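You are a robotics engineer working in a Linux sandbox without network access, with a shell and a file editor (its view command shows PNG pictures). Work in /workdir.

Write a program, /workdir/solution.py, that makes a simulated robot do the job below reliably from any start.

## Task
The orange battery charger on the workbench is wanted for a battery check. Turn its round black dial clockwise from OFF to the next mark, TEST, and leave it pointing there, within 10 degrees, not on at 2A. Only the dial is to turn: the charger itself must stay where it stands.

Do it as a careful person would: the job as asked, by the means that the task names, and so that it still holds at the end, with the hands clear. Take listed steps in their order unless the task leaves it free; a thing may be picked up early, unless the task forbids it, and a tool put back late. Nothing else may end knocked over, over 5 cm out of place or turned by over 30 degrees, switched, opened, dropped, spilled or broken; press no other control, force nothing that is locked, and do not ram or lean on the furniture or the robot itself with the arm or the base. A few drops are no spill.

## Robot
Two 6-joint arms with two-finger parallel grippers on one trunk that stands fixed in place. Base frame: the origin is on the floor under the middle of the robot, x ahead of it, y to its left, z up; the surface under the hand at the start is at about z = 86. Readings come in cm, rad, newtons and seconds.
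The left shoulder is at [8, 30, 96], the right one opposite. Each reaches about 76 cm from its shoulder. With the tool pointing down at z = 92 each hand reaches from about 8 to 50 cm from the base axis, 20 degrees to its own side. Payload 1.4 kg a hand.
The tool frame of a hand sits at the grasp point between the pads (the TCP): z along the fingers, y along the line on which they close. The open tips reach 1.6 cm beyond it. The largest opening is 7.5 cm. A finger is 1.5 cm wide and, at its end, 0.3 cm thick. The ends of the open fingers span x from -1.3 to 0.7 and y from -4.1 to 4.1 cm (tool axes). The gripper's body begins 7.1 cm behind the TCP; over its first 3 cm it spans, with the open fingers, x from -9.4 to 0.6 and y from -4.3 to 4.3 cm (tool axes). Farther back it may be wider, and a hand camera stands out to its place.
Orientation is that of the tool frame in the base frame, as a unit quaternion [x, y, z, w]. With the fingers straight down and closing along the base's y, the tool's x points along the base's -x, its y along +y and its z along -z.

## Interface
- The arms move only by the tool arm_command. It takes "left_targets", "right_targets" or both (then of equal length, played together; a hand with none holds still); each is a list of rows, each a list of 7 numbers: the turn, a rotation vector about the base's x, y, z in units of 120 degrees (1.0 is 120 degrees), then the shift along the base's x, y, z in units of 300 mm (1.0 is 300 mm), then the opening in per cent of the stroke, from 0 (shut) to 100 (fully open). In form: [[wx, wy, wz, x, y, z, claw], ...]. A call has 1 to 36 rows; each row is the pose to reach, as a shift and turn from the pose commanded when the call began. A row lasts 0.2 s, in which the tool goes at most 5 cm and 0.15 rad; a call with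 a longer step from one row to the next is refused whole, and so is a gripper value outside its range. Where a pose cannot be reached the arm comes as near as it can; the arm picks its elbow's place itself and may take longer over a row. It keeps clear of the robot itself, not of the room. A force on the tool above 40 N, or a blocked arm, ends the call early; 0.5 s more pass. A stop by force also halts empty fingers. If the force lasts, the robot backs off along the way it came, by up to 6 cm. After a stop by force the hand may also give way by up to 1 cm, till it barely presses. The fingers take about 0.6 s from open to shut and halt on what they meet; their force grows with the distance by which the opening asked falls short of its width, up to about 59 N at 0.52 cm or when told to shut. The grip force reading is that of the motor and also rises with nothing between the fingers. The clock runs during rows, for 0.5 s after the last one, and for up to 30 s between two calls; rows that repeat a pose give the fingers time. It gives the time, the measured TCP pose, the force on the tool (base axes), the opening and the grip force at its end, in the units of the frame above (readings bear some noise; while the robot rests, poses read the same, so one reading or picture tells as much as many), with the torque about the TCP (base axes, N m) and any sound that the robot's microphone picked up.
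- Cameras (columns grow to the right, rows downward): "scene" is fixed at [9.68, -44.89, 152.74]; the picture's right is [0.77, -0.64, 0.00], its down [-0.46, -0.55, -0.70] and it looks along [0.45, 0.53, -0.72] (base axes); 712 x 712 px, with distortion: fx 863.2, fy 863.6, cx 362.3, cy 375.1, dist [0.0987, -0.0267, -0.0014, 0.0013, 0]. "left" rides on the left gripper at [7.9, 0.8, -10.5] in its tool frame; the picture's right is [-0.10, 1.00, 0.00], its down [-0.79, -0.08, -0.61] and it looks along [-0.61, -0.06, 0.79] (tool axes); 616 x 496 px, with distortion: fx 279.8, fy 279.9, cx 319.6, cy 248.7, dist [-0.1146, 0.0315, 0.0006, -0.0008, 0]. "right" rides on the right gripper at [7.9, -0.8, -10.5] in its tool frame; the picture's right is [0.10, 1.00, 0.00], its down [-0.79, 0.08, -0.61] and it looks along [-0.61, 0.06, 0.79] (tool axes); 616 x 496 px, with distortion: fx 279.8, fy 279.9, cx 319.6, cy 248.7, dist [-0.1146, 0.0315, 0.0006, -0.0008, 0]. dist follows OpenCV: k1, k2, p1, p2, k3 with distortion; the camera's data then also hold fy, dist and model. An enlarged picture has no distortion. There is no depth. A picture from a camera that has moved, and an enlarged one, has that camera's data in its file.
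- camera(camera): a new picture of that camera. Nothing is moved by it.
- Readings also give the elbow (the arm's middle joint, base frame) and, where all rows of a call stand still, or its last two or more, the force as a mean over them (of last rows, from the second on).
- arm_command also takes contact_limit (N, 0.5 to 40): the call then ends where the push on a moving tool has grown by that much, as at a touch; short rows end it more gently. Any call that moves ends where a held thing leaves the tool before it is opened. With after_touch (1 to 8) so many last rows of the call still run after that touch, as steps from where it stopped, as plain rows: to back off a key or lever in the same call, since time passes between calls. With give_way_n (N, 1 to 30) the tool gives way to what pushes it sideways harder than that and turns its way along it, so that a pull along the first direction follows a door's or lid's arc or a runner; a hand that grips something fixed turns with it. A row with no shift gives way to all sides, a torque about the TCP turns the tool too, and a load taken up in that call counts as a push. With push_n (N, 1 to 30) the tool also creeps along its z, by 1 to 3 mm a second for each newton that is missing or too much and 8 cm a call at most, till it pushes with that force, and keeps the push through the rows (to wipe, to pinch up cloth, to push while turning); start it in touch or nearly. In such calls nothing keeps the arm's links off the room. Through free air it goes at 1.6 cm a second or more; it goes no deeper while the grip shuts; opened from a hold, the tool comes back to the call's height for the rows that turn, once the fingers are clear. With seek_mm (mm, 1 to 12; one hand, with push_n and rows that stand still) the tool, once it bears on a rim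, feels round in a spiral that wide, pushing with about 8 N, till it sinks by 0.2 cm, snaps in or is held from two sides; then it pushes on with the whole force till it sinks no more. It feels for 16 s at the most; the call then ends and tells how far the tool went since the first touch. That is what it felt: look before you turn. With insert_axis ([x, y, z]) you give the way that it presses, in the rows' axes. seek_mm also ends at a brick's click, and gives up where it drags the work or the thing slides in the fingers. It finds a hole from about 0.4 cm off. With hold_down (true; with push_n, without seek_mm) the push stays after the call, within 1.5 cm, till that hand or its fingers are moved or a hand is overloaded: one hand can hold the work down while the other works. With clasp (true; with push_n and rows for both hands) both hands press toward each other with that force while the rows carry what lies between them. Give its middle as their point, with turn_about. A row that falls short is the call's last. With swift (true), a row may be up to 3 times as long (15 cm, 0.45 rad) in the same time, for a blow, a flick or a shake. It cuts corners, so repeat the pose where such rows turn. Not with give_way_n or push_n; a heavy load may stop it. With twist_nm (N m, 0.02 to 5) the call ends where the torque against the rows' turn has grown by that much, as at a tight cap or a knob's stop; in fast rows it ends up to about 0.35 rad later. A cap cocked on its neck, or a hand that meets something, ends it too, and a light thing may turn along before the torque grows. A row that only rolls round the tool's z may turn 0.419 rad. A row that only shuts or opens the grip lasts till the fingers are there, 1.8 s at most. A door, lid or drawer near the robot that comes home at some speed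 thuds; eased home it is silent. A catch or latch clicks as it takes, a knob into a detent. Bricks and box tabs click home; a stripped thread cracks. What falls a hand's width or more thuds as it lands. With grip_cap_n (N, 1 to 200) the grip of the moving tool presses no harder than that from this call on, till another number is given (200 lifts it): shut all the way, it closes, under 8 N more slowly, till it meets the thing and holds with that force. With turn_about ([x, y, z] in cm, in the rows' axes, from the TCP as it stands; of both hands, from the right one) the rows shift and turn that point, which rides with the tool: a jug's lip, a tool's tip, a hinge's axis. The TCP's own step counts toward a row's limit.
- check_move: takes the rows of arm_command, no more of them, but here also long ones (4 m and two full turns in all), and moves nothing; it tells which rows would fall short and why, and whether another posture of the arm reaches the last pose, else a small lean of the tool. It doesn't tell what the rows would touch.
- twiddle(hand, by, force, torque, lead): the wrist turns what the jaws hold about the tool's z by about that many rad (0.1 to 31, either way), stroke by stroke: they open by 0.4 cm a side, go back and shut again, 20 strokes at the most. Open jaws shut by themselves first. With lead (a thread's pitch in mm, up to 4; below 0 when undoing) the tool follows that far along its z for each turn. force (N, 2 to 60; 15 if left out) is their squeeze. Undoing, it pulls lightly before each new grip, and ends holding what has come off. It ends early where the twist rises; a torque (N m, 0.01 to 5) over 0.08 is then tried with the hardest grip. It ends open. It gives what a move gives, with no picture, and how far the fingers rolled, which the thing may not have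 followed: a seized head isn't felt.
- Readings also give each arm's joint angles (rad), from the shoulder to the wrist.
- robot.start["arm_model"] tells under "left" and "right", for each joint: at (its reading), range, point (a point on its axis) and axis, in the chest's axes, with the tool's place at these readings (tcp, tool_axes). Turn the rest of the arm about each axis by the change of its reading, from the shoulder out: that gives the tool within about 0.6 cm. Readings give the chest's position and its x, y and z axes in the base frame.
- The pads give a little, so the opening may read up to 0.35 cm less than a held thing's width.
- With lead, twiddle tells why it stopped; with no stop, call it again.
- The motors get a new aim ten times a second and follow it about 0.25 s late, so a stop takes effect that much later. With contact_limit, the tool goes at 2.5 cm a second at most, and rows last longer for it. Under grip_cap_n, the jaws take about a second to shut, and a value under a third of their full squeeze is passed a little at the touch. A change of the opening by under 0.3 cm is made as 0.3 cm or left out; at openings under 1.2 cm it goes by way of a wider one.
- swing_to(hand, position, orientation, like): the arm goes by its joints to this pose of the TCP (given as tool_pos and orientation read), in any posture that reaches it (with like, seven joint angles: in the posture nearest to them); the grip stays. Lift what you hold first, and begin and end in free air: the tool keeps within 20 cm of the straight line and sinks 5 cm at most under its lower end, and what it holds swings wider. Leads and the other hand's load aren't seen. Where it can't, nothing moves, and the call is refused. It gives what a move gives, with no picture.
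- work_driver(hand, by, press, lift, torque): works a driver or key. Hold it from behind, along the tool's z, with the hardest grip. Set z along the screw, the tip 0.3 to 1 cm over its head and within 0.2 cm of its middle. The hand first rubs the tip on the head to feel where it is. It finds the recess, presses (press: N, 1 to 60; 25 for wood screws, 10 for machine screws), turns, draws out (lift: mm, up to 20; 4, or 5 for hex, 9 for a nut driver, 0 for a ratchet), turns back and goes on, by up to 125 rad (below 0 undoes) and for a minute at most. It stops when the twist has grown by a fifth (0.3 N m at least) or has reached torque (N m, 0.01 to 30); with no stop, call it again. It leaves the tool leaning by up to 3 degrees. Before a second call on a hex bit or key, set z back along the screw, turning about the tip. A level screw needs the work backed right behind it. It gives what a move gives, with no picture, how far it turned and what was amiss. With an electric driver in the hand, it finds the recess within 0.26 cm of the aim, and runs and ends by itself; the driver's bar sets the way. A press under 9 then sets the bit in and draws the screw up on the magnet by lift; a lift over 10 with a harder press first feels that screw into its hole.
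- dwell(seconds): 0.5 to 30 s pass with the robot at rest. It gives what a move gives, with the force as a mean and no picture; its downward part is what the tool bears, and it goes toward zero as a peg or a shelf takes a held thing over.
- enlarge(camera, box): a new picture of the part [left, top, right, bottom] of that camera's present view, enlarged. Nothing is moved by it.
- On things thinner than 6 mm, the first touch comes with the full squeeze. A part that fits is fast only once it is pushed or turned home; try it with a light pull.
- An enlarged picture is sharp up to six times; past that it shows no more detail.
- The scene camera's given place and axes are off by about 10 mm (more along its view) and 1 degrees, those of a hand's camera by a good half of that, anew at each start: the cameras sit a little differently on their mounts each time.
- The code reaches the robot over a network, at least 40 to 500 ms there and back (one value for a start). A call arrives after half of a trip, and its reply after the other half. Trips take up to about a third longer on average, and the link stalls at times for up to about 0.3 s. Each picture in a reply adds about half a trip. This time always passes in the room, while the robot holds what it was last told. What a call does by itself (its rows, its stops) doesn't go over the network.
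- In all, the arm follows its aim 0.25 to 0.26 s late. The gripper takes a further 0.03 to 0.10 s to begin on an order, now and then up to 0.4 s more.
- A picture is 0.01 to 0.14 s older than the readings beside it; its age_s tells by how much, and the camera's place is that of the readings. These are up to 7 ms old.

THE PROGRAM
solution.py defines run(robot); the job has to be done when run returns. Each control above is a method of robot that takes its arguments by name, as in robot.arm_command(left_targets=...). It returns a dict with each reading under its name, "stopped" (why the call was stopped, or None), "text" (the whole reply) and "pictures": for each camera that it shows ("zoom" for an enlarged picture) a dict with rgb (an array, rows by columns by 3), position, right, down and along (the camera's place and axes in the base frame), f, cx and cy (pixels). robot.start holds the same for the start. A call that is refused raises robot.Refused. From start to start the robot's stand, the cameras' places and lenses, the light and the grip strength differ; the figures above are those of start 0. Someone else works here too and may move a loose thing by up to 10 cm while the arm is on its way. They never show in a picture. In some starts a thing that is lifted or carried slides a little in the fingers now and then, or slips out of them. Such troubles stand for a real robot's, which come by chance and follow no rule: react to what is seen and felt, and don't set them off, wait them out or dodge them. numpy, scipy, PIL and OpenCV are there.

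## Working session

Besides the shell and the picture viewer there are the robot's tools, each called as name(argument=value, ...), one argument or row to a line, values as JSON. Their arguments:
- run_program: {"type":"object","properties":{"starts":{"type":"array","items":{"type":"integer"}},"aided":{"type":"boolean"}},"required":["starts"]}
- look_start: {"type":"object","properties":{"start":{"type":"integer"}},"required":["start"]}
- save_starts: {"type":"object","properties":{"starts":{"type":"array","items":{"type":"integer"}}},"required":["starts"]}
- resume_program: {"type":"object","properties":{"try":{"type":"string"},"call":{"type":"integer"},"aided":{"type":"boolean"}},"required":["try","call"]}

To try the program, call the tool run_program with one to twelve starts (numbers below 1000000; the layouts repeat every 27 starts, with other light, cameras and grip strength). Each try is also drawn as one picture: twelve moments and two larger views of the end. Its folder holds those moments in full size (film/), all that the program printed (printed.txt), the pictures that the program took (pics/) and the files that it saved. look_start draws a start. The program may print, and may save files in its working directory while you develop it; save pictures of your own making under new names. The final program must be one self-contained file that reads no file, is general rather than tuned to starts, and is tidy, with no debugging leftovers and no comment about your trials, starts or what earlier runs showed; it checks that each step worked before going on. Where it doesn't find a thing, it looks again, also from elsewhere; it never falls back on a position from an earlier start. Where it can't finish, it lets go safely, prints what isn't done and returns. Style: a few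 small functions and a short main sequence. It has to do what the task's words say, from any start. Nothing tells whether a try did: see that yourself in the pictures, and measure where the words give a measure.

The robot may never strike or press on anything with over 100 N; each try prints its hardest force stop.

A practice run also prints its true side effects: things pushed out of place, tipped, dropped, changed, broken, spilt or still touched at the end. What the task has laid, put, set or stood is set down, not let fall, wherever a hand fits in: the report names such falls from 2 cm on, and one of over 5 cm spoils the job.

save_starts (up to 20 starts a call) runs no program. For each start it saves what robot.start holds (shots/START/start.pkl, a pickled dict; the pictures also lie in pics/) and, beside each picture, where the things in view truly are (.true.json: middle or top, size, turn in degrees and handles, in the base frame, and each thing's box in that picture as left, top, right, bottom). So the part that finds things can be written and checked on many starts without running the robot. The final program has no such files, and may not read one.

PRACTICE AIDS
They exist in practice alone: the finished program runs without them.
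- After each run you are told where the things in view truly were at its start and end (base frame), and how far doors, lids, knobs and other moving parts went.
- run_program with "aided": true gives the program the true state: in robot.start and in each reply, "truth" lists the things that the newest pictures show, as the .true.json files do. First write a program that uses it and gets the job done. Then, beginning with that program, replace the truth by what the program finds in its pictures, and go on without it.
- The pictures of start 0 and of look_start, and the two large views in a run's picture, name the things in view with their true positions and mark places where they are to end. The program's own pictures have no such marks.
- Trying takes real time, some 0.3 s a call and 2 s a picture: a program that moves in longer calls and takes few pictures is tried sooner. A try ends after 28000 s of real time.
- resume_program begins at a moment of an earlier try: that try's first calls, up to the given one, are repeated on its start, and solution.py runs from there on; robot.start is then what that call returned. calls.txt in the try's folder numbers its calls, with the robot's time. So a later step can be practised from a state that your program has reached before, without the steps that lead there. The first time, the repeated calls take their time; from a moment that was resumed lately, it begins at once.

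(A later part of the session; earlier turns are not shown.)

run_program(
  starts=[5400,5403,5406,5409,81000,81003,81006,81009,5401,81010,5420,81013],
)

```text
start 5400: the program ran to its end; ended at 49 s after 27 calls; force stops 0; side effects: none; picture: runs/015_start5400/film.png
truly, at the start (base frame, cm): charger dial middle [72.3, -5.1, 92.9], turned to -60.0 degrees (shut -60.0, open 60.0); black charger clamp middle [54.0, 23.6, 86.9], turned -90.0 degrees; red charger clamp middle [56.0, -18.4, 86.9], turned -90.0 degrees; black charger lead middle [65.2, 22.1, 86.4]; right workbench drawer middle [61.1, -40.5, 73.5], slid to 0.0 (shut 0.0, open 56.5); test pen key middle [68.5, 29.5, 88.0], slid to -0.0 (shut 0.0, open 0.2); brake fluid test pen middle [68.5, 23.4, 87.0], turned -90.0 degrees; yellow bolt tub middle [67.0, -43.0, 88.8], turned -90.0 degrees; middle workbench drawer middle [61.1, 10.0, 73.5], slid to 0.0 (shut 0.0, open 56.5); relay tester key middle [70.8, 41.0, 89.0], slid to -0.0 (shut 0.0, open 0.2); red charger lead middle [68.8, -9.4, 86.4]; relay tester middle [74.0, 41.0, 87.9], turned -90.0 degrees; brass hose union middle [76.0, 19.1, 87.2], turned -90.0 degrees; fuse tester key middle [70.8, 53.0, 89.0], slid to -0.0 (shut 0.0, open 0.2); left workbench drawer middle [61.1, 60.5, 73.5], slid to 0.0 (shut 0.0, open 56.5); breather valve middle [80.0, 27.1, 87.2], turned -90.0 degrees
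truly, at the end (base frame, cm): charger dial middle [72.3, -5.1, 92.9], turned to -19.6 degrees (shut -60.0, open 60.0); black charger clamp middle [54.0, 23.6, 86.9], turned -90.0 degrees; red charger clamp middle [56.0, -18.4, 86.9], turned -90.0 degrees; right workbench drawer middle [61.1, -40.5, 73.5], slid to 0.0 (shut 0.0, open 56.5); black charger lead middle [65.2, 22.1, 86.4]; yellow bolt tub middle [67.0, -43.0, 88.8], turned -90.0 degrees; test pen key middle [68.5, 29.5, 88.0], slid to -0.0 (shut 0.0, open 0.2); brake fluid test pen middle [68.5, 23.4, 87.0], turned -90.0 degrees; relay tester key middle [70.8, 41.0, 89.0], slid to -0.0 (shut 0.0, open 0.2); red charger lead middle [68.8, -9.4, 86.4]; relay tester middle [74.0, 41.0, 87.9], turned -90.0 degrees; middle workbench drawer middle [61.1, 10.0, 73.5], slid to 0.0 (shut 0.0, open 56.5); brass hose union middle [76.0, 19.1, 87.2], turned -90.0 degrees; fuse tester key middle [70.8, 53.0, 89.0], slid to -0.0 (shut 0.0, open 0.2); breather valve middle [80.0, 27.1, 87.2], turned -90.0 degrees; car battery middle [80.0, -43.0, 97.0], turned -90.0 degrees
truly, parts that move: charger dial turns from -60 (shut) to 60 (open) degrees: -60 at the start, -60 to -19.6 on the way, -19.6 at the end; right workbench drawer slides from 0 (shut) to 565 (open) mm: 0 at the start, 0 to 0 on the way, 0 at the end; test pen key slides from 0 (shut) to 2 (open) mm: -0 at the start, -0 to -0 on the way, -0 at the end; middle workbench drawer slides from 0 (shut) to 565 (open) mm: 0 at the start, 0 to 0 on the way, 0 at the end; relay tester key slides from 0 (shut) to 2 (open) mm: -0 at the start, -0 to -0 on the way, -0 at the end; fuse tester key slides from 0 (shut) to 2 (open) mm: -0 at the start, -0 to -0 on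 the way, -0 at the end; left workbench drawer slides from 0 (shut) to 565 (open) mm: 0 at the start, 0 to 0 on the way, 0 at the end; bath start key slides from 0 (shut) to 2 (open) mm: -0 at the start, -0 to -0 on the way, -0 at the end
The pointer is +0.4 degrees from TEST.

start 5403: the program ran to its end; ended at 48 s after 27 calls; force stops 0; side effects: none; picture: runs/015_start5403/film.png
truly, at the start (base frame, cm): charger dial middle [72.3, -5.1, 92.9], turned to -60.0 degrees (shut -60.0, open 60.0); black charger clamp middle [54.0, 23.6, 86.9], turned -90.0 degrees; red charger clamp middle [56.0, -18.4, 86.9], turned -90.0 degrees; black charger lead middle [65.2, 22.1, 86.4]; test pen key middle [68.5, 29.5, 88.0], slid to -0.0 (shut 0.0, open 0.2); brake fluid test pen middle [68.5, 23.4, 87.0], turned -90.0 degrees; yellow bolt tub middle [67.0, -43.0, 88.8], turned -90.0 degrees; relay tester key middle [70.8, 41.0, 89.0], slid to -0.0 (shut 0.0, open 0.2); middle workbench drawer middle [61.1, 10.0, 73.5], slid to 0.0 (shut 0.0, open 56.5); red charger lead middle [68.8, -9.4, 86.4]; relay tester middle [74.0, 41.0, 87.9], turned -90.0 degrees; brass hose union middle [76.0, 19.1, 87.2], turned -90.0 degrees; fuse tester key middle [70.8, 53.0, 89.0], slid to -0.0 (shut 0.0, open 0.2); breather valve middle [80.0, 27.1, 87.2], turned -90.0 degrees; fuse tester middle [74.0, 53.0, 87.9], turned -90.0 degrees; car battery middle [80.0, -43.0, 97.0], turned -90.0 degrees
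truly, at the end (base frame, cm): charger dial middle [72.3, -5.1, 92.9], turned to -19.7 degrees (shut -60.0, open 60.0); red charger clamp middle [56.0, -18.4, 86.9], turned -90.0 degrees; black charger clamp middle [54.0, 23.6, 86.9], turned -90.0 degrees; black charger lead middle [65.2, 22.1, 86.4]; yellow bolt tub middle [67.0, -43.0, 88.8], turned -90.0 degrees; test pen key middle [68.5, 29.5, 88.0], slid to -0.0 (shut 0.0, open 0.2); brake fluid test pen middle [68.5, 23.4, 87.0], turned -90.0 degrees; relay tester key middle [70.8, 41.0, 89.0], slid to -0.0 (shut 0.0, open 0.2); red charger lead middle [68.8, -9.4, 86.4]; relay tester middle [74.0, 41.0, 87.9], turned -90.0 degrees; middle workbench drawer middle [61.1, 10.0, 73.5], slid to 0.0 (shut 0.0, open 56.5); brass hose union middle [76.0, 19.1, 87.2], turned -90.0 degrees; fuse tester key middle [70.8, 53.0, 89.0], slid to -0.0 (shut 0.0, open 0.2); breather valve middle [80.0, 27.1, 87.2], turned -90.0 degrees; car battery middle [80.0, -43.0, 97.0], turned -90.0 degrees; fuse tester middle [74.0, 53.0, 87.9], turned -90.0 degrees
truly, parts that move: charger dial turns from -60 (shut) to 60 (open) degrees: -60 at the start, -60 to -19.7 on the way, -19.7 at the end; test pen key slides from 0 (shut) to 2 (open) mm: -0 at the start, -0 to -0 on the way, -0 at the end; relay tester key slides from 0 (shut) to 2 (open) mm: -0 at the start, -0 to -0 on the way, -0 at the end; middle workbench drawer slides from 0 (shut) to 565 (open) mm: 0 at the start, 0 to 0 on the way, 0 at the end; fuse tester key slides from 0 (shut) to 2 (open) mm: -0 at the start, -0 to -0 on the way, -0 at the end
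The pointer is +0.1 degrees from TEST.

start 5406: the program ran to its end; ended at 69 s after 45 calls; force stops 0; side effects: none; picture: runs/015_start5406/film.png
truly, at the start (base frame, cm): charger dial middle [72.3, -5.1, 92.9], turned to -60.0 degrees (shut -60.0, open 60.0); black charger clamp middle [54.0, 23.6, 86.9], turned -90.0 degrees; red charger clamp middle [56.0, -18.4, 86.9], turned -90.0 degrees; black charger lead middle [65.2, 22.1, 86.4]; right workbench drawer middle [61.1, -40.5, 73.5], slid to 0.0 (shut 0.0, open 56.5); test pen key middle [68.5, 29.5, 88.0], slid to -0.0 (shut 0.0, open 0.2); brake fluid test pen middle [68.5, 23.4, 87.0], turned -90.0 degrees; yellow bolt tub middle [67.0, -43.0, 88.8], turned -90.0 degrees; middle workbench drawer middle [61.1, 10.0, 73.5], slid to 0.0 (shut 0.0, open 56.5); bench vice jaw middle [35.5, -65.0, 93.0], slid to 0.0 (shut 0.0, open 8.0); red charger lead middle [68.8, -9.4, 86.4]; relay tester middle [74.0, 41.0, 87.9], turned -90.0 degrees; bench vice screw bar middle [28.0, -65.0, 90.6], turned to 0.0 degrees (shut 0.0, open 200.0); brass hose union middle [76.0, 19.1, 87.2], turned -90.0 degrees; fuse tester key middle [70.8, 53.0, 89.0], slid to -0.0 (shut 0.0, open 0.2); breather valve middle [80.0, 27.1, 87.2], turned -90.0 degrees
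truly, at the end (base frame, cm): charger dial middle [72.3, -5.1, 92.9], turned to -19.8 degrees (shut -60.0, open 60.0); black charger clamp middle [54.0, 23.6, 86.9], turned -90.0 degrees; red charger clamp middle [56.0, -18.4, 86.9], turned -90.0 degrees; black charger lead middle [65.2, 22.1, 86.4]; test pen key middle [68.5, 29.5, 88.0], slid to -0.0 (shut 0.0, open 0.2); brake fluid test pen middle [68.5, 23.4, 87.0], turned -90.0 degrees; yellow bolt tub middle [67.0, -43.0, 88.8], turned -90.0 degrees; right workbench drawer middle [61.1, -40.5, 73.5], slid to 0.0 (shut 0.0, open 56.5); bench vice jaw middle [35.5, -65.0, 93.0], slid to 0.0 (shut 0.0, open 8.0); bench vice screw bar middle [28.0, -65.0, 90.6], turned to 0.0 degrees (shut 0.0, open 200.0); relay tester middle [74.0, 41.0, 87.9], turned -90.0 degrees; red charger lead middle [68.8, -9.4, 86.4]; middle workbench drawer middle [61.1, 10.0, 73.5], slid to 0.0 (shut 0.0, open 56.5); brass hose union middle [76.0, 19.1, 87.2], turned -90.0 degrees; fuse tester key middle [70.8, 53.0, 89.0], slid to -0.0 (shut 0.0, open 0.2); breather valve middle [80.0, 27.1, 87.2], turned -90.0 degrees
truly, parts that move: charger dial turns from -60 (shut) to 60 (open) degrees: -60 at the start, -60 to -19.8 on the way, -19.8 at the end; right workbench drawer slides from 0 (shut) to 565 (open) mm: 0 at the start, 0 to 0 on the way, 0 at the end; test pen key slides from 0 (shut) to 2 (open) mm: -0 at the start, -0 to -0 on the way, -0 at the end; middle workbench drawer slides from 0 (shut) to 565 (open) mm: 0 at the start, 0 to 0 on the way, 0 at the end; bench vice jaw slides from 0 (shut) to 80 (open) mm: 0 at the start, 0 to 0 on the way, 0 at the end; bench vice screw bar turns from 0 (shut) to 200 (open)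 degrees: 0 at the start, 0 to 0 on the way, 0 at the end; fuse tester key slides from 0 (shut) to 2 (open) mm: -0 at the start, -0 to -0 on the way, -0 at the end; bath start key slides from 0 (shut) to 2 (open) mm: -0 at the start, -0 to -0 on the way, -0 at the end
With the left hand, the dial is out of reach.
The pointer is +0.1 degrees from TEST.

start 5409: the program ran to its end; ended at 40 s after 27 calls; force stops 0; side effects: none; picture: runs/015_start5409/film.png
truly, at the start (base frame, cm): charger dial middle [72.3, -5.1, 92.9], turned to -60.0 degrees (shut -60.0, open 60.0); black charger clamp middle [54.0, 23.6, 86.9], turned -90.0 degrees; red charger clamp middle [56.0, -18.4, 86.9], turned -90.0 degrees; black charger lead middle [65.2, 22.1, 86.4]; right workbench drawer middle [61.1, -40.5, 73.5], slid to 0.0 (shut 0.0, open 56.5); test pen key middle [68.5, 29.5, 88.0], slid to -0.0 (shut 0.0, open 0.2); brake fluid test pen middle [68.5, 23.4, 87.0], turned -90.0 degrees; yellow bolt tub middle [67.0, -43.0, 88.8], turned -90.0 degrees; red charger lead middle [68.8, -9.4, 86.4]; bench vice jaw middle [35.5, -65.0, 93.0], slid to 0.0 (shut 0.0, open 8.0); bench vice screw bar middle [28.0, -65.0, 90.6], turned to 0.0 degrees (shut 0.0, open 200.0); brass hose union middle [76.0, 19.1, 87.2], turned -90.0 degrees; fuse tester key middle [70.8, 53.0, 89.0], slid to -0.0 (shut 0.0, open 0.2); breather valve middle [80.0, 27.1, 87.2], turned -90.0 degrees; fuse tester middle [74.0, 53.0, 87.9], turned -90.0 degrees; car battery middle [80.0, -43.0, 97.0], turned -90.0 degrees
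truly, at the end (base frame, cm): charger dial middle [72.2, -5.1, 92.9], turned to -19.6 degrees (shut -60.0, open 60.0); black charger clamp middle [54.0, 23.6, 86.9], turned -90.0 degrees; red charger clamp middle [56.0, -18.4, 86.9], turned -90.0 degrees; right workbench drawer middle [61.1, -40.5, 73.5], slid to 0.0 (shut 0.0, open 56.5); black charger lead middle [65.2, 22.1, 86.4]; yellow bolt tub middle [67.0, -43.0, 88.8], turned -90.0 degrees; test pen key middle [68.5, 29.5, 88.0], slid to -0.0 (shut 0.0, open 0.2); brake fluid test pen middle [68.5, 23.4, 87.0], turned -90.0 degrees; red charger lead middle [68.8, -9.4, 86.4]; bench vice jaw middle [35.5, -65.0, 93.0], slid to 0.0 (shut 0.0, open 8.0); bench vice screw bar middle [28.0, -65.0, 90.6], turned to 0.0 degrees (shut 0.0, open 200.0); middle workbench drawer middle [61.1, 10.0, 73.5], slid to 0.0 (shut 0.0, open 56.5); brass hose union middle [76.0, 19.1, 87.2], turned -90.0 degrees; fuse tester key middle [70.8, 53.0, 89.0], slid to -0.0 (shut 0.0, open 0.2); breather valve middle [80.0, 27.1, 87.2], turned -90.0 degrees; car battery middle [80.0, -43.0, 97.0], turned -90.0 degrees
truly, parts that move: charger dial turns from -60 (shut) to 60 (open) degrees: -60 at the start, -60 to -19.6 on the way, -19.6 at the end; right workbench drawer slides from 0 (shut) to 565 (open) mm: 0 at the start, 0 to 0 on the way, 0 at the end; test pen key slides from 0 (shut) to 2 (open) mm: -0 at the start, -0 to -0 on the way, -0 at the end; bench vice jaw slides from 0 (shut) to 80 (open) mm: 0 at the start, 0 to 0 on the way, 0 at the end; bench vice screw bar turns from 0 (shut) to 200 (open) degrees: 0 at the start, 0 to 0 on the way, 0 at the end; fuse tester key slides from 0 (shut) to 2 (open) mm: -0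 at the start, -0 to -0 on the way, -0 at the end; relay tester key slides from 0 (shut) to 2 (open) mm: -0 at the start, -0 to -0 on the way, -0 at the end; middle workbench drawer slides from 0 (shut) to 565 (open) mm: 0 at the start, 0 to 0 on the way, 0 at the end
The pointer is +0.2 degrees from TEST.

start 81000: the program ran to its end; ended at 43 s after 28 calls; force stops 0; side effects: none; picture: runs/015_start81000/film.png
truly, at the start (base frame, cm): charger dial middle [72.3, -5.1, 92.9], turned to -60.0 degrees (shut -60.0, open 60.0); black charger clamp middle [54.0, 23.6, 86.9], turned -90.0 degrees; red charger clamp middle [56.0, -18.4, 86.9], turned -90.0 degrees; black charger lead middle [65.2, 22.1, 86.4]; right workbench drawer middle [61.1, -40.5, 73.5], slid to 0.0 (shut 0.0, open 56.5); test pen key middle [68.5, 29.5, 88.0], slid to -0.0 (shut 0.0, open 0.2); brake fluid test pen middle [68.5, 23.4, 87.0], turned -90.0 degrees; yellow bolt tub middle [67.0, -43.0, 88.8], turned -90.0 degrees; middle workbench drawer middle [61.1, 10.0, 73.5], slid to 0.0 (shut 0.0, open 56.5); red charger lead middle [68.8, -9.4, 86.4]; bench vice jaw middle [35.5, -65.0, 93.0], slid to 0.0 (shut 0.0, open 8.0); relay tester middle [74.0, 41.0, 87.9], turned -90.0 degrees; bench vice screw bar middle [28.0, -65.0, 90.6], turned to 0.0 degrees (shut 0.0, open 200.0); brass hose union middle [76.0, 19.1, 87.2], turned -90.0 degrees; fuse tester key middle [70.8, 53.0, 89.0], slid to -0.0 (shut 0.0, open 0.2); breather valve middle [80.0, 27.1, 87.2], turned -90.0 degrees
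truly, at the end (base frame, cm): charger dial middle [72.2, -5.0, 92.9], turned to -20.3 degrees (shut -60.0, open 60.0); red charger clamp middle [56.0, -18.4, 86.9], turned -90.0 degrees; black charger clamp middle [54.0, 23.6, 86.9], turned -90.0 degrees; right workbench drawer middle [61.1, -40.5, 73.5], slid to 0.0 (shut 0.0, open 56.5); black charger lead middle [65.2, 22.1, 86.4]; yellow bolt tub middle [67.0, -43.0, 88.8], turned -90.0 degrees; test pen key middle [68.5, 29.5, 88.0], slid to -0.0 (shut 0.0, open 0.2); brake fluid test pen middle [68.5, 23.4, 87.0], turned -90.0 degrees; bench vice jaw middle [35.5, -65.0, 93.0], slid to 0.0 (shut 0.0, open 8.0); red charger lead middle [68.8, -9.4, 86.4]; bench vice screw bar middle [28.0, -65.0, 90.6], turned to 0.0 degrees (shut 0.0, open 200.0); relay tester middle [74.0, 41.0, 87.9], turned -90.0 degrees; middle workbench drawer middle [61.1, 10.0, 73.5], slid to 0.0 (shut 0.0, open 56.5); brass hose union middle [76.0, 19.1, 87.2], turned -90.0 degrees; fuse tester key middle [70.8, 53.0, 89.0], slid to -0.0 (shut 0.0, open 0.2); breather valve middle [80.0, 27.1, 87.2], turned -90.0 degrees
truly, parts that move: charger dial turns from -60 (shut) to 60 (open) degrees: -60 at the start, -60 to -20.3 on the way, -20.3 at the end; right workbench drawer slides from 0 (shut) to 565 (open) mm: 0 at the start, 0 to 0 on the way, 0 at the end; test pen key slides from 0 (shut) to 2 (open) mm: -0 at the start, -0 to -0 on the way, -0 at the end; middle workbench drawer slides from 0 (shut) to 565 (open) mm: 0 at the start, 0 to 0 on the way, 0 at the end; bench vice jaw slides from 0 (shut) to 80 (open) mm: 0 at the start, 0 to 0 on the way, 0 at the end; bench vice screw bar turns from 0 (shut) to 200 (open)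 degrees: 0 at the start, 0 to 0 on the way, 0 at the end; fuse tester key slides from 0 (shut) to 2 (open) mm: -0 at the start, -0 to -0 on the way, -0 at the end
The pointer is -0.4 degrees from TEST.

start 81003: the program ran to its end; ended at 44 s after 27 calls; force stops 0; side effects: none; picture: runs/015_start81003/film.png
truly, at the start (base frame, cm): charger dial middle [72.3, -5.1, 92.9], turned to -60.0 degrees (shut -60.0, open 60.0); black charger clamp middle [54.0, 23.6, 86.9], turned -90.0 degrees; red charger clamp middle [56.0, -18.4, 86.9], turned -90.0 degrees; black charger lead middle [65.2, 22.1, 86.4]; right workbench drawer middle [61.1, -40.5, 73.5], slid to 0.0 (shut 0.0, open 56.5); test pen key middle [68.5, 29.5, 88.0], slid to -0.0 (shut 0.0, open 0.2); brake fluid test pen middle [68.5, 23.4, 87.0], turned -90.0 degrees; yellow bolt tub middle [67.0, -43.0, 88.8], turned -90.0 degrees; bench vice jaw middle [35.5, -65.0, 93.0], slid to 0.0 (shut 0.0, open 8.0); red charger lead middle [68.8, -9.4, 86.4]; relay tester middle [74.0, 41.0, 87.9], turned -90.0 degrees; bench vice screw bar middle [28.0, -65.0, 90.6], turned to 0.0 degrees (shut 0.0, open 200.0); brass hose union middle [76.0, 19.1, 87.2], turned -90.0 degrees; fuse tester key middle [70.8, 53.0, 89.0], slid to -0.0 (shut 0.0, open 0.2); breather valve middle [80.0, 27.1, 87.2], turned -90.0 degrees; fuse tester middle [74.0, 53.0, 87.9], turned -90.0 degrees
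truly, at the end (base frame, cm): charger dial middle [72.2, -5.1, 92.9], turned to -19.6 degrees (shut -60.0, open 60.0); black charger clamp middle [54.0, 23.6, 86.9], turned -90.0 degrees; red charger clamp middle [56.0, -18.4, 86.9], turned -90.0 degrees; right workbench drawer middle [61.1, -40.5, 73.5], slid to 0.0 (shut 0.0, open 56.5); black charger lead middle [65.2, 22.1, 86.4]; yellow bolt tub middle [67.0, -43.0, 88.8], turned -90.0 degrees; test pen key middle [68.5, 29.5, 88.0], slid to -0.0 (shut 0.0, open 0.2); brake fluid test pen middle [68.5, 23.4, 87.0], turned -90.0 degrees; bench vice jaw middle [35.5, -65.0, 93.0], slid to 0.0 (shut 0.0, open 8.0); red charger lead middle [68.8, -9.4, 86.4]; bench vice screw bar middle [28.0, -65.0, 90.6], turned to 0.0 degrees (shut 0.0, open 200.0); relay tester middle [74.0, 41.0, 87.9], turned -90.0 degrees; brass hose union middle [76.0, 19.1, 87.2], turned -90.0 degrees; fuse tester key middle [70.8, 53.0, 89.0], slid to -0.0 (shut 0.0, open 0.2); breather valve middle [80.0, 27.1, 87.2], turned -90.0 degrees; car battery middle [80.0, -43.0, 97.0], turned -90.0 degrees
truly, parts that move: charger dial turns from -60 (shut) to 60 (open) degrees: -60 at the start, -60 to -19.6 on the way, -19.6 at the end; right workbench drawer slides from 0 (shut) to 565 (open) mm: 0 at the start, 0 to 0 on the way, 0 at the end; test pen key slides from 0 (shut) to 2 (open) mm: -0 at the start, -0 to -0 on the way, -0 at the end; bench vice jaw slides from 0 (shut) to 80 (open) mm: 0 at the start, 0 to 0 on the way, 0 at the end; bench vice screw bar turns from 0 (shut) to 200 (open) degrees: 0 at the start, 0 to 0 on the way, 0 at the end; fuse tester key slides from 0 (shut) to 2 (open) mm: -0 at the start, -0 to -0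 on the way, -0 at the end; middle workbench drawer slides from 0 (shut) to 565 (open) mm: 0 at the start, 0 to 0 on the way, 0 at the end; relay tester key slides from 0 (shut) to 2 (open) mm: -0 at the start, -0 to -0 on the way, -0 at the end
The pointer is +0.1 degrees from TEST.

start 81006: the program ran to its end; ended at 69 s after 46 calls; force stops 0; side effects: none; picture: runs/015_start81006/film.png
truly, at the start (base frame, cm): charger dial middle [72.3, -5.1, 92.9], turned to -60.0 degrees (shut -60.0, open 60.0); black charger clamp middle [54.0, 23.6, 86.9], turned -90.0 degrees; red charger clamp middle [56.0, -18.4, 86.9], turned -90.0 degrees; black charger lead middle [65.2, 22.1, 86.4]; right workbench drawer middle [61.1, -40.5, 73.5], slid to 0.0 (shut 0.0, open 56.5); test pen key middle [68.5, 29.5, 88.0], slid to -0.0 (shut 0.0, open 0.2); brake fluid test pen middle [68.5, 23.4, 87.0], turned -90.0 degrees; yellow bolt tub middle [67.0, -43.0, 88.8], turned -90.0 degrees; relay tester key middle [70.8, 41.0, 89.0], slid to -0.0 (shut 0.0, open 0.2); middle workbench drawer middle [61.1, 10.0, 73.5], slid to 0.0 (shut 0.0, open 56.5); red charger lead middle [68.8, -9.4, 86.4]; relay tester middle [74.0, 41.0, 87.9], turned -90.0 degrees; brass hose union middle [76.0, 19.1, 87.2], turned -90.0 degrees; fuse tester key middle [70.8, 53.0, 89.0], slid to -0.0 (shut 0.0, open 0.2); left workbench drawer middle [61.1, 60.5, 73.5], slid to 0.0 (shut 0.0, open 56.5); breather valve middle [80.0, 27.1, 87.2], turned -90.0 degrees
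truly, at the end (base frame, cm): charger dial middle [72.3, -5.1, 92.9], turned to -20.1 degrees (shut -60.0, open 60.0); black charger clamp middle [54.0, 23.6, 86.9], turned -90.0 degrees; red charger clamp middle [56.0, -18.4, 86.9], turned -90.0 degrees; black charger lead middle [65.2, 22.1, 86.4]; test pen key middle [68.5, 29.5, 88.0], slid to -0.0 (shut 0.0, open 0.2); brake fluid test pen middle [68.5, 23.4, 87.0], turned -90.0 degrees; relay tester key middle [70.8, 41.0, 89.0], slid to -0.0 (shut 0.0, open 0.2); red charger lead middle [68.8, -9.4, 86.4]; relay tester middle [74.0, 41.0, 87.9], turned -90.0 degrees; middle workbench drawer middle [61.1, 10.0, 73.5], slid to 0.0 (shut 0.0, open 56.5); brass hose union middle [76.0, 19.1, 87.2], turned -90.0 degrees; fuse tester key middle [70.8, 53.0, 89.0], slid to -0.0 (shut 0.0, open 0.2); car battery middle [80.0, -43.0, 97.0], turned -90.0 degrees; breather valve middle [80.0, 27.1, 87.2], turned -90.0 degrees; fuse tester middle [74.0, 53.0, 87.9], turned -90.0 degrees
truly, parts that move: charger dial turns from -60 (shut) to 60 (open) degrees: -60 at the start, -60 to -20.1 on the way, -20.1 at the end; right workbench drawer slides from 0 (shut) to 565 (open) mm: 0 at the start, 0 to 0 on the way, 0 at the end; test pen key slides from 0 (shut) to 2 (open) mm: -0 at the start, -0 to -0 on the way, -0 at the end; relay tester key slides from 0 (shut) to 2 (open) mm: -0 at the start, -0 to -0 on the way, -0 at the end; middle workbench drawer slides from 0 (shut) to 565 (open) mm: 0 at the start, 0 to 0 on the way, 0 at the end; fuse tester key slides from 0 (shut) to 2 (open) mm: -0 at the start, -0 to -0 on the way, -0 at the end; left workbench drawer slides from 0 (shut) to 565 (open) mm: 0 at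 the start, 0 to 0 on the way, 0 at the end; bath start key slides from 0 (shut) to 2 (open) mm: -0 at the start, -0 to -0 on the way, -0 at the end
With the left hand, the dial is out of reach.
The pointer is -0.2 degrees from TEST.

start 81009: the program ran to its end; ended at 47 s after 27 calls; force stops 0; side effects: none; picture: runs/015_start81009/film.png
truly, at the start (base frame, cm): charger dial middle [72.3, -5.1, 92.9], turned to -60.0 degrees (shut -60.0, open 60.0); black charger clamp middle [54.0, 23.6, 86.9], turned -90.0 degrees; red charger clamp middle [56.0, -18.4, 86.9], turned -90.0 degrees; black charger lead middle [65.2, 22.1, 86.4]; right workbench drawer middle [61.1, -40.5, 73.5], slid to 0.0 (shut 0.0, open 56.5); test pen key middle [68.5, 29.5, 88.0], slid to -0.0 (shut 0.0, open 0.2); brake fluid test pen middle [68.5, 23.4, 87.0], turned -90.0 degrees; yellow bolt tub middle [67.0, -43.0, 88.8], turned -90.0 degrees; relay tester key middle [70.8, 41.0, 89.0], slid to -0.0 (shut 0.0, open 0.2); middle workbench drawer middle [61.1, 10.0, 73.5], slid to 0.0 (shut 0.0, open 56.5); red charger lead middle [68.8, -9.4, 86.4]; relay tester middle [74.0, 41.0, 87.9], turned -90.0 degrees; brass hose union middle [76.0, 19.1, 87.2], turned -90.0 degrees; fuse tester key middle [70.8, 53.0, 89.0], slid to -0.0 (shut 0.0, open 0.2); breather valve middle [80.0, 27.1, 87.2], turned -90.0 degrees; fuse tester middle [74.0, 53.0, 87.9], turned -90.0 degrees
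truly, at the end (base frame, cm): charger dial middle [72.2, -5.0, 92.9], turned to -19.8 degrees (shut -60.0, open 60.0); black charger clamp middle [54.0, 23.6, 86.9], turned -90.0 degrees; red charger clamp middle [56.0, -18.4, 86.9], turned -90.0 degrees; right workbench drawer middle [61.1, -40.5, 73.5], slid to 0.0 (shut 0.0, open 56.5); black charger lead middle [65.2, 22.1, 86.4]; yellow bolt tub middle [67.0, -43.0, 88.8], turned -90.0 degrees; test pen key middle [68.5, 29.5, 88.0], slid to -0.0 (shut 0.0, open 0.2); brake fluid test pen middle [68.5, 23.4, 87.0], turned -90.0 degrees; relay tester key middle [70.8, 41.0, 89.0], slid to -0.0 (shut 0.0, open 0.2); red charger lead middle [68.8, -9.4, 86.4]; relay tester middle [74.0, 41.0, 87.9], turned -90.0 degrees; middle workbench drawer middle [61.1, 10.0, 73.5], slid to 0.0 (shut 0.0, open 56.5); brass hose union middle [76.0, 19.1, 87.2], turned -90.0 degrees; fuse tester key middle [70.8, 53.0, 89.0], slid to -0.0 (shut 0.0, open 0.2); breather valve middle [80.0, 27.1, 87.2], turned -90.0 degrees; car battery middle [80.0, -43.0, 97.0], turned -90.0 degrees
truly, parts that move: charger dial turns from -60 (shut) to 60 (open) degrees: -60 at the start, -60 to -19.8 on the way, -19.8 at the end; right workbench drawer slides from 0 (shut) to 565 (open) mm: 0 at the start, 0 to 0 on the way, 0 at the end; test pen key slides from 0 (shut) to 2 (open) mm: -0 at the start, -0 to -0 on the way, -0 at the end; relay tester key slides from 0 (shut) to 2 (open) mm: -0 at the start, -0 to -0 on the way, -0 at the end; middle workbench drawer slides from 0 (shut) to 565 (open) mm: 0 at the start, 0 to 0 on the way, 0 at the end; fuse tester key slides from 0 (shut) to 2 (open) mm: -0 at the start, -0 to -0 on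 the way, -0 at the end; bath start key slides from 0 (shut) to 2 (open) mm: -0 at the start, -0 to -0 on the way, -0 at the end
The pointer is +0.3 degrees from TEST.

start 5401: the program ran to its end; ended at 45 s after 26 calls; force stops 0; side effects: none; picture: runs/015_start5401/film.png
truly, at the start (base frame, cm): charger dial middle [67.3, 4.9, 92.9], turned to -60.0 degrees (shut -60.0, open 60.0); black charger clamp middle [49.0, 33.6, 86.9], turned -90.0 degrees; black charger lead middle [60.2, 32.1, 86.4]; yellow bolt tub middle [62.0, -33.0, 88.8], turned -90.0 degrees; brake fluid test pen middle [63.5, 33.4, 87.0], turned -90.0 degrees; middle workbench drawer middle [56.1, 20.0, 73.5], slid to 0.0 (shut 0.0, open 56.5); red charger clamp middle [51.0, -8.4, 86.9], turned -90.0 degrees; test pen key middle [63.5, 39.5, 88.0], slid to -0.0 (shut 0.0, open 0.2); brass hose union middle [71.0, 29.1, 87.2], turned -90.0 degrees; relay tester key middle [65.8, 51.0, 89.0], slid to -0.0 (shut 0.0, open 0.2); breather valve middle [75.0, 37.1, 87.2], turned -90.0 degrees; relay tester middle [69.0, 51.0, 87.9], turned -90.0 degrees; car battery middle [75.0, -33.0, 97.0], turned -90.0 degrees; red charger lead middle [63.8, 0.6, 86.4]; steel bolt dish middle [69.0, -55.0, 87.7], turned -90.0 degrees; blue wing bolt middle [70.1, -54.5, 87.1], turned -90.0 degrees
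truly, at the end (base frame, cm): charger dial middle [67.3, 4.9, 92.9], turned to -20.2 degrees (shut -60.0, open 60.0); black charger clamp middle [49.0, 33.6, 86.9], turned -90.0 degrees; yellow bolt tub middle [62.0, -33.0, 88.8], turned -90.0 degrees; black charger lead middle [60.2, 32.1, 86.4]; red charger clamp middle [51.0, -8.4, 86.9], turned -90.0 degrees; brake fluid test pen middle [63.5, 33.4, 87.0], turned -90.0 degrees; test pen key middle [63.5, 39.5, 88.0], slid to -0.0 (shut 0.0, open 0.2); middle workbench drawer middle [56.1, 20.0, 73.5], slid to 0.0 (shut 0.0, open 56.5); brass hose union middle [71.0, 29.1, 87.2], turned -90.0 degrees; relay tester key middle [65.8, 51.0, 89.0], slid to -0.0 (shut 0.0, open 0.2); car battery middle [75.0, -33.0, 97.0], turned -90.0 degrees; breather valve middle [75.0, 37.1, 87.2], turned -90.0 degrees; relay tester middle [69.0, 51.0, 87.9], turned -90.0 degrees; steel bolt dish middle [69.0, -55.0, 87.7], turned -90.0 degrees; blue wing bolt middle [70.1, -54.5, 87.1], turned -90.0 degrees; red charger lead middle [63.8, 0.6, 86.4]
truly, parts that move: charger dial turns from -60 (shut) to 60 (open) degrees: -60 at the start, -60 to -20.2 on the way, -20.2 at the end; middle workbench drawer slides from 0 (shut) to 565 (open) mm: 0 at the start, 0 to 0 on the way, 0 at the end; test pen key slides from 0 (shut) to 2 (open) mm: -0 at the start, -0 to -0 on the way, -0 at the end; relay tester key slides from 0 (shut) to 2 (open) mm: -0 at the start, -0 to -0 on the way, -0 at the end; bath start key slides from 0 (shut) to 2 (open) mm: -0 at the start, -0 to -0 on the way, -0 at the end
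The pointer is -0.3 degrees from TEST.

start 81010: the program ran to its end; ended at 45 s after 28 calls; force stops 0; side effects: none; picture: runs/015_start81010/film.png
truly, at the start (base frame, cm): charger dial middle [67.3, 4.9, 92.9], turned to -60.0 degrees (shut -60.0, open 60.0); black charger clamp middle [49.0, 33.6, 86.9], turned -90.0 degrees; black charger lead middle [60.2, 32.1, 86.4]; yellow bolt tub middle [62.0, -33.0, 88.8], turned -90.0 degrees; brake fluid test pen middle [63.5, 33.4, 87.0], turned -90.0 degrees; red charger clamp middle [51.0, -8.4, 86.9], turned -90.0 degrees; bench vice jaw middle [30.5, -55.0, 93.0], slid to 0.0 (shut 0.0, open 8.0); brass hose union middle [71.0, 29.1, 87.2], turned -90.0 degrees; relay tester key middle [65.8, 51.0, 89.0], slid to -0.0 (shut 0.0, open 0.2); blue wing bolt middle [65.7, -54.4, 87.1], turned -90.0 degrees; car battery middle [75.0, -33.0, 97.0], turned -90.0 degrees; relay tester middle [69.0, 51.0, 87.9], turned -90.0 degrees; blue wing bolt middle [67.9, -54.8, 87.1], turned -90.0 degrees; red charger lead middle [63.8, 0.6, 86.4]; steel bolt dish middle [69.0, -55.0, 87.7], turned -90.0 degrees; blue wing bolt middle [70.1, -54.5, 87.1], turned -90.0 degrees
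truly, at the end (base frame, cm): charger dial middle [67.2, 4.9, 92.9], turned to -19.6 degrees (shut -60.0, open 60.0); black charger clamp middle [49.0, 33.6, 86.9], turned -90.0 degrees; yellow bolt tub middle [62.0, -33.0, 88.8], turned -90.0 degrees; red charger clamp middle [51.0, -8.4, 86.9], turned -90.0 degrees; black charger lead middle [60.2, 32.1, 86.4]; bench vice jaw middle [30.5, -55.0, 93.0], slid to 0.0 (shut 0.0, open 8.0); brake fluid test pen middle [63.5, 33.4, 87.0], turned -90.0 degrees; brass hose union middle [71.0, 29.1, 87.2], turned -90.0 degrees; blue wing bolt middle [65.7, -54.4, 87.1], turned -90.0 degrees; relay tester key middle [65.8, 51.0, 89.0], slid to -0.0 (shut 0.0, open 0.2); car battery middle [75.0, -33.0, 97.0], turned -90.0 degrees; relay tester middle [69.0, 51.0, 87.9], turned -90.0 degrees; steel bolt dish middle [69.0, -55.0, 87.7], turned -90.0 degrees; red charger lead middle [63.8, 0.6, 86.4]; blue wing bolt middle [70.1, -54.5, 87.1], turned -90.0 degrees; blue wing bolt middle [72.3, -54.9, 87.1], turned -90.0 degrees
truly, parts that move: charger dial turns from -60 (shut) to 60 (open) degrees: -60 at the start, -60 to -19.6 on the way, -19.6 at the end; bench vice jaw slides from 0 (shut) to 80 (open) mm: 0 at the start, 0 to 0 on the way, 0 at the end; relay tester key slides from 0 (shut) to 2 (open) mm: -0 at the start, -0 to -0 on the way, -0 at the end; bath start key slides from 0 (shut) to 2 (open) mm: -0 at the start, -0 to -0 on the way, -0 at the end
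The pointer is +0.5 degrees from TEST.

start 5420: the program ran to its end; ended at 42 s after 26 calls; force stops 0; side effects: none; picture: runs/015_start5420/film.png
truly, at the start (base frame, cm): charger dial middle [67.3, -0.1, 92.9], turned to -60.0 degrees (shut -60.0, open 60.0); black charger clamp middle [49.0, 28.6, 86.9], turned -90.0 degrees; red charger clamp middle [51.0, -13.4, 86.9], turned -90.0 degrees; black charger lead middle [60.2, 27.1, 86.4]; yellow bolt tub middle [62.0, -38.0, 88.8], turned -90.0 degrees; brake fluid test pen middle [63.5, 28.4, 87.0], turned -90.0 degrees; relay tester key middle [65.8, 46.0, 89.0], slid to -0.0 (shut 0.0, open 0.2); bench vice jaw middle [30.5, -60.0, 93.0], slid to 0.0 (shut 0.0, open 8.0); brass hose union middle [71.0, 24.1, 87.2], turned -90.0 degrees; relay tester middle [69.0, 46.0, 87.9], turned -90.0 degrees; bench vice screw bar middle [23.0, -60.0, 90.6], turned to 0.0 degrees (shut 0.0, open 200.0); red charger lead middle [63.8, -4.4, 86.4]; car battery middle [75.0, -38.0, 97.0], turned -90.0 degrees; fuse tester key middle [65.8, 58.0, 89.0], slid to -0.0 (shut 0.0, open 0.2); blue wing bolt middle [65.7, -59.4, 87.1], turned -90.0 degrees; fuse tester middle [69.0, 58.0, 87.9], turned -90.0 degrees
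truly, at the end (base frame, cm): charger dial middle [67.3, -0.1, 92.9], turned to -19.8 degrees (shut -60.0, open 60.0); black charger clamp middle [49.0, 28.6, 86.9], turned -90.0 degrees; red charger clamp middle [51.0, -13.4, 86.9], turned -90.0 degrees; yellow bolt tub middle [62.0, -38.0, 88.8], turned -90.0 degrees; black charger lead middle [60.2, 27.1, 86.4]; brake fluid test pen middle [63.5, 28.4, 87.0], turned -90.0 degrees; bench vice jaw middle [30.5, -60.0, 93.0], slid to 0.0 (shut 0.0, open 8.0); relay tester key middle [65.8, 46.0, 89.0], slid to -0.0 (shut 0.0, open 0.2); brass hose union middle [71.0, 24.1, 87.2], turned -90.0 degrees; bench vice screw bar middle [23.0, -60.0, 90.6], turned to 0.0 degrees (shut 0.0, open 200.0); red charger lead middle [63.8, -4.4, 86.4]; relay tester middle [69.0, 46.0, 87.9], turned -90.0 degrees; car battery middle [75.0, -38.0, 97.0], turned -90.0 degrees; blue wing bolt middle [65.7, -59.4, 87.1], turned -90.0 degrees; fuse tester key middle [65.8, 58.0, 89.0], slid to -0.0 (shut 0.0, open 0.2); blue wing bolt middle [67.9, -59.8, 87.1], turned -90.0 degrees
truly, parts that move: charger dial turns from -60 (shut) to 60 (open) degrees: -60 at the start, -60 to -19.8 on the way, -19.8 at the end; relay tester key slides from 0 (shut) to 2 (open) mm: -0 at the start, -0 to -0 on the way, -0 at the end; bench vice jaw slides from 0 (shut) to 80 (open) mm: 0 at the start, 0 to 0 on the way, 0 at the end; bench vice screw bar turns from 0 (shut) to 200 (open) degrees: 0 at the start, 0 to 0 on the way, 0 at the end; fuse tester key slides from 0 (shut) to 2 (open) mm: -0 at the start, -0 to -0 on the way, -0 at the end; test pen key slides from 0 (shut) to 2 (open) mm: -0 at the start, -0 to -0 on the way, -0 at the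 end; bath start key slides from 0 (shut) to 2 (open) mm: -0 at the start, -0 to -0 on the way, -0 at the end
The pointer is +0.0 degrees from TEST.

start 81013: the program ran to its end; ended at 46 s after 26 calls; force stops 0; side effects: none; picture: runs/015_start81013/film.png
truly, at the start (base frame, cm): charger dial middle [67.3, -0.1, 92.9], turned to -60.0 degrees (shut -60.0, open 60.0); black charger clamp middle [49.0, 28.6, 86.9], turned -90.0 degrees; red charger clamp middle [51.0, -13.4, 86.9], turned -90.0 degrees; black charger lead middle [60.2, 27.1, 86.4]; right workbench drawer middle [56.1, -35.5, 73.5], slid to 0.0 (shut 0.0, open 56.5); yellow bolt tub middle [62.0, -38.0, 88.8], turned -90.0 degrees; brake fluid test pen middle [63.5, 28.4, 87.0], turned -90.0 degrees; relay tester key middle [65.8, 46.0, 89.0], slid to -0.0 (shut 0.0, open 0.2); bench vice jaw middle [30.5, -60.0, 93.0], slid to 0.0 (shut 0.0, open 8.0); relay tester middle [69.0, 46.0, 87.9], turned -90.0 degrees; red charger lead middle [63.8, -4.4, 86.4]; car battery middle [75.0, -38.0, 97.0], turned -90.0 degrees; fuse tester key middle [65.8, 58.0, 89.0], slid to -0.0 (shut 0.0, open 0.2); fuse tester middle [69.0, 58.0, 87.9], turned -90.0 degrees; blue wing bolt middle [67.9, -59.8, 87.1], turned -90.0 degrees; steel bolt dish middle [69.0, -60.0, 87.7], turned -90.0 degrees
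truly, at the end (base frame, cm): charger dial middle [67.3, -0.1, 92.9], turned to -20.3 degrees (shut -60.0, open 60.0); black charger clamp middle [49.0, 28.6, 86.9], turned -90.0 degrees; red charger clamp middle [51.0, -13.4, 86.9], turned -90.0 degrees; right workbench drawer middle [56.1, -35.5, 73.5], slid to 0.0 (shut 0.0, open 56.5); yellow bolt tub middle [62.0, -38.0, 88.8], turned -90.0 degrees; black charger lead middle [60.2, 27.1, 86.4]; brake fluid test pen middle [63.5, 28.4, 87.0], turned -90.0 degrees; bench vice jaw middle [30.5, -60.0, 93.0], slid to 0.0 (shut 0.0, open 8.0); relay tester key middle [65.8, 46.0, 89.0], slid to -0.0 (shut 0.0, open 0.2); brass hose union middle [71.0, 24.1, 87.2], turned -90.0 degrees; red charger lead middle [63.8, -4.4, 86.4]; relay tester middle [69.0, 46.0, 87.9], turned -90.0 degrees; car battery middle [75.0, -38.0, 97.0], turned -90.0 degrees; fuse tester key middle [65.8, 58.0, 89.0], slid to -0.0 (shut 0.0, open 0.2); blue wing bolt middle [67.9, -59.8, 87.1], turned -90.0 degrees; steel bolt dish middle [69.0, -60.0, 87.7], turned -90.0 degrees
truly, parts that move: charger dial turns from -60 (shut) to 60 (open) degrees: -60 at the start, -60 to -20.3 on the way, -20.3 at the end; right workbench drawer slides from 0 (shut) to 565 (open) mm: 0 at the start, 0 to 0 on the way, 0 at the end; relay tester key slides from 0 (shut) to 2 (open) mm: -0 at the start, -0 to -0 on the way, -0 at the end; bench vice jaw slides from 0 (shut) to 80 (open) mm: 0 at the start, 0 to 0 on the way, 0 at the end; fuse tester key slides from 0 (shut) to 2 (open) mm: -0 at the start, -0 to -0 on the way, -0 at the end; test pen key slides from 0 (shut) to 2 (open) mm: -0 at the start, -0 to -0 on the way, -0 at the end; bath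 start key slides from 0 (shut) to 2 (open) mm: -0 at the start, -0 to -0 on the way, -0 at the end
The pointer is -0.3 degrees from TEST.
```

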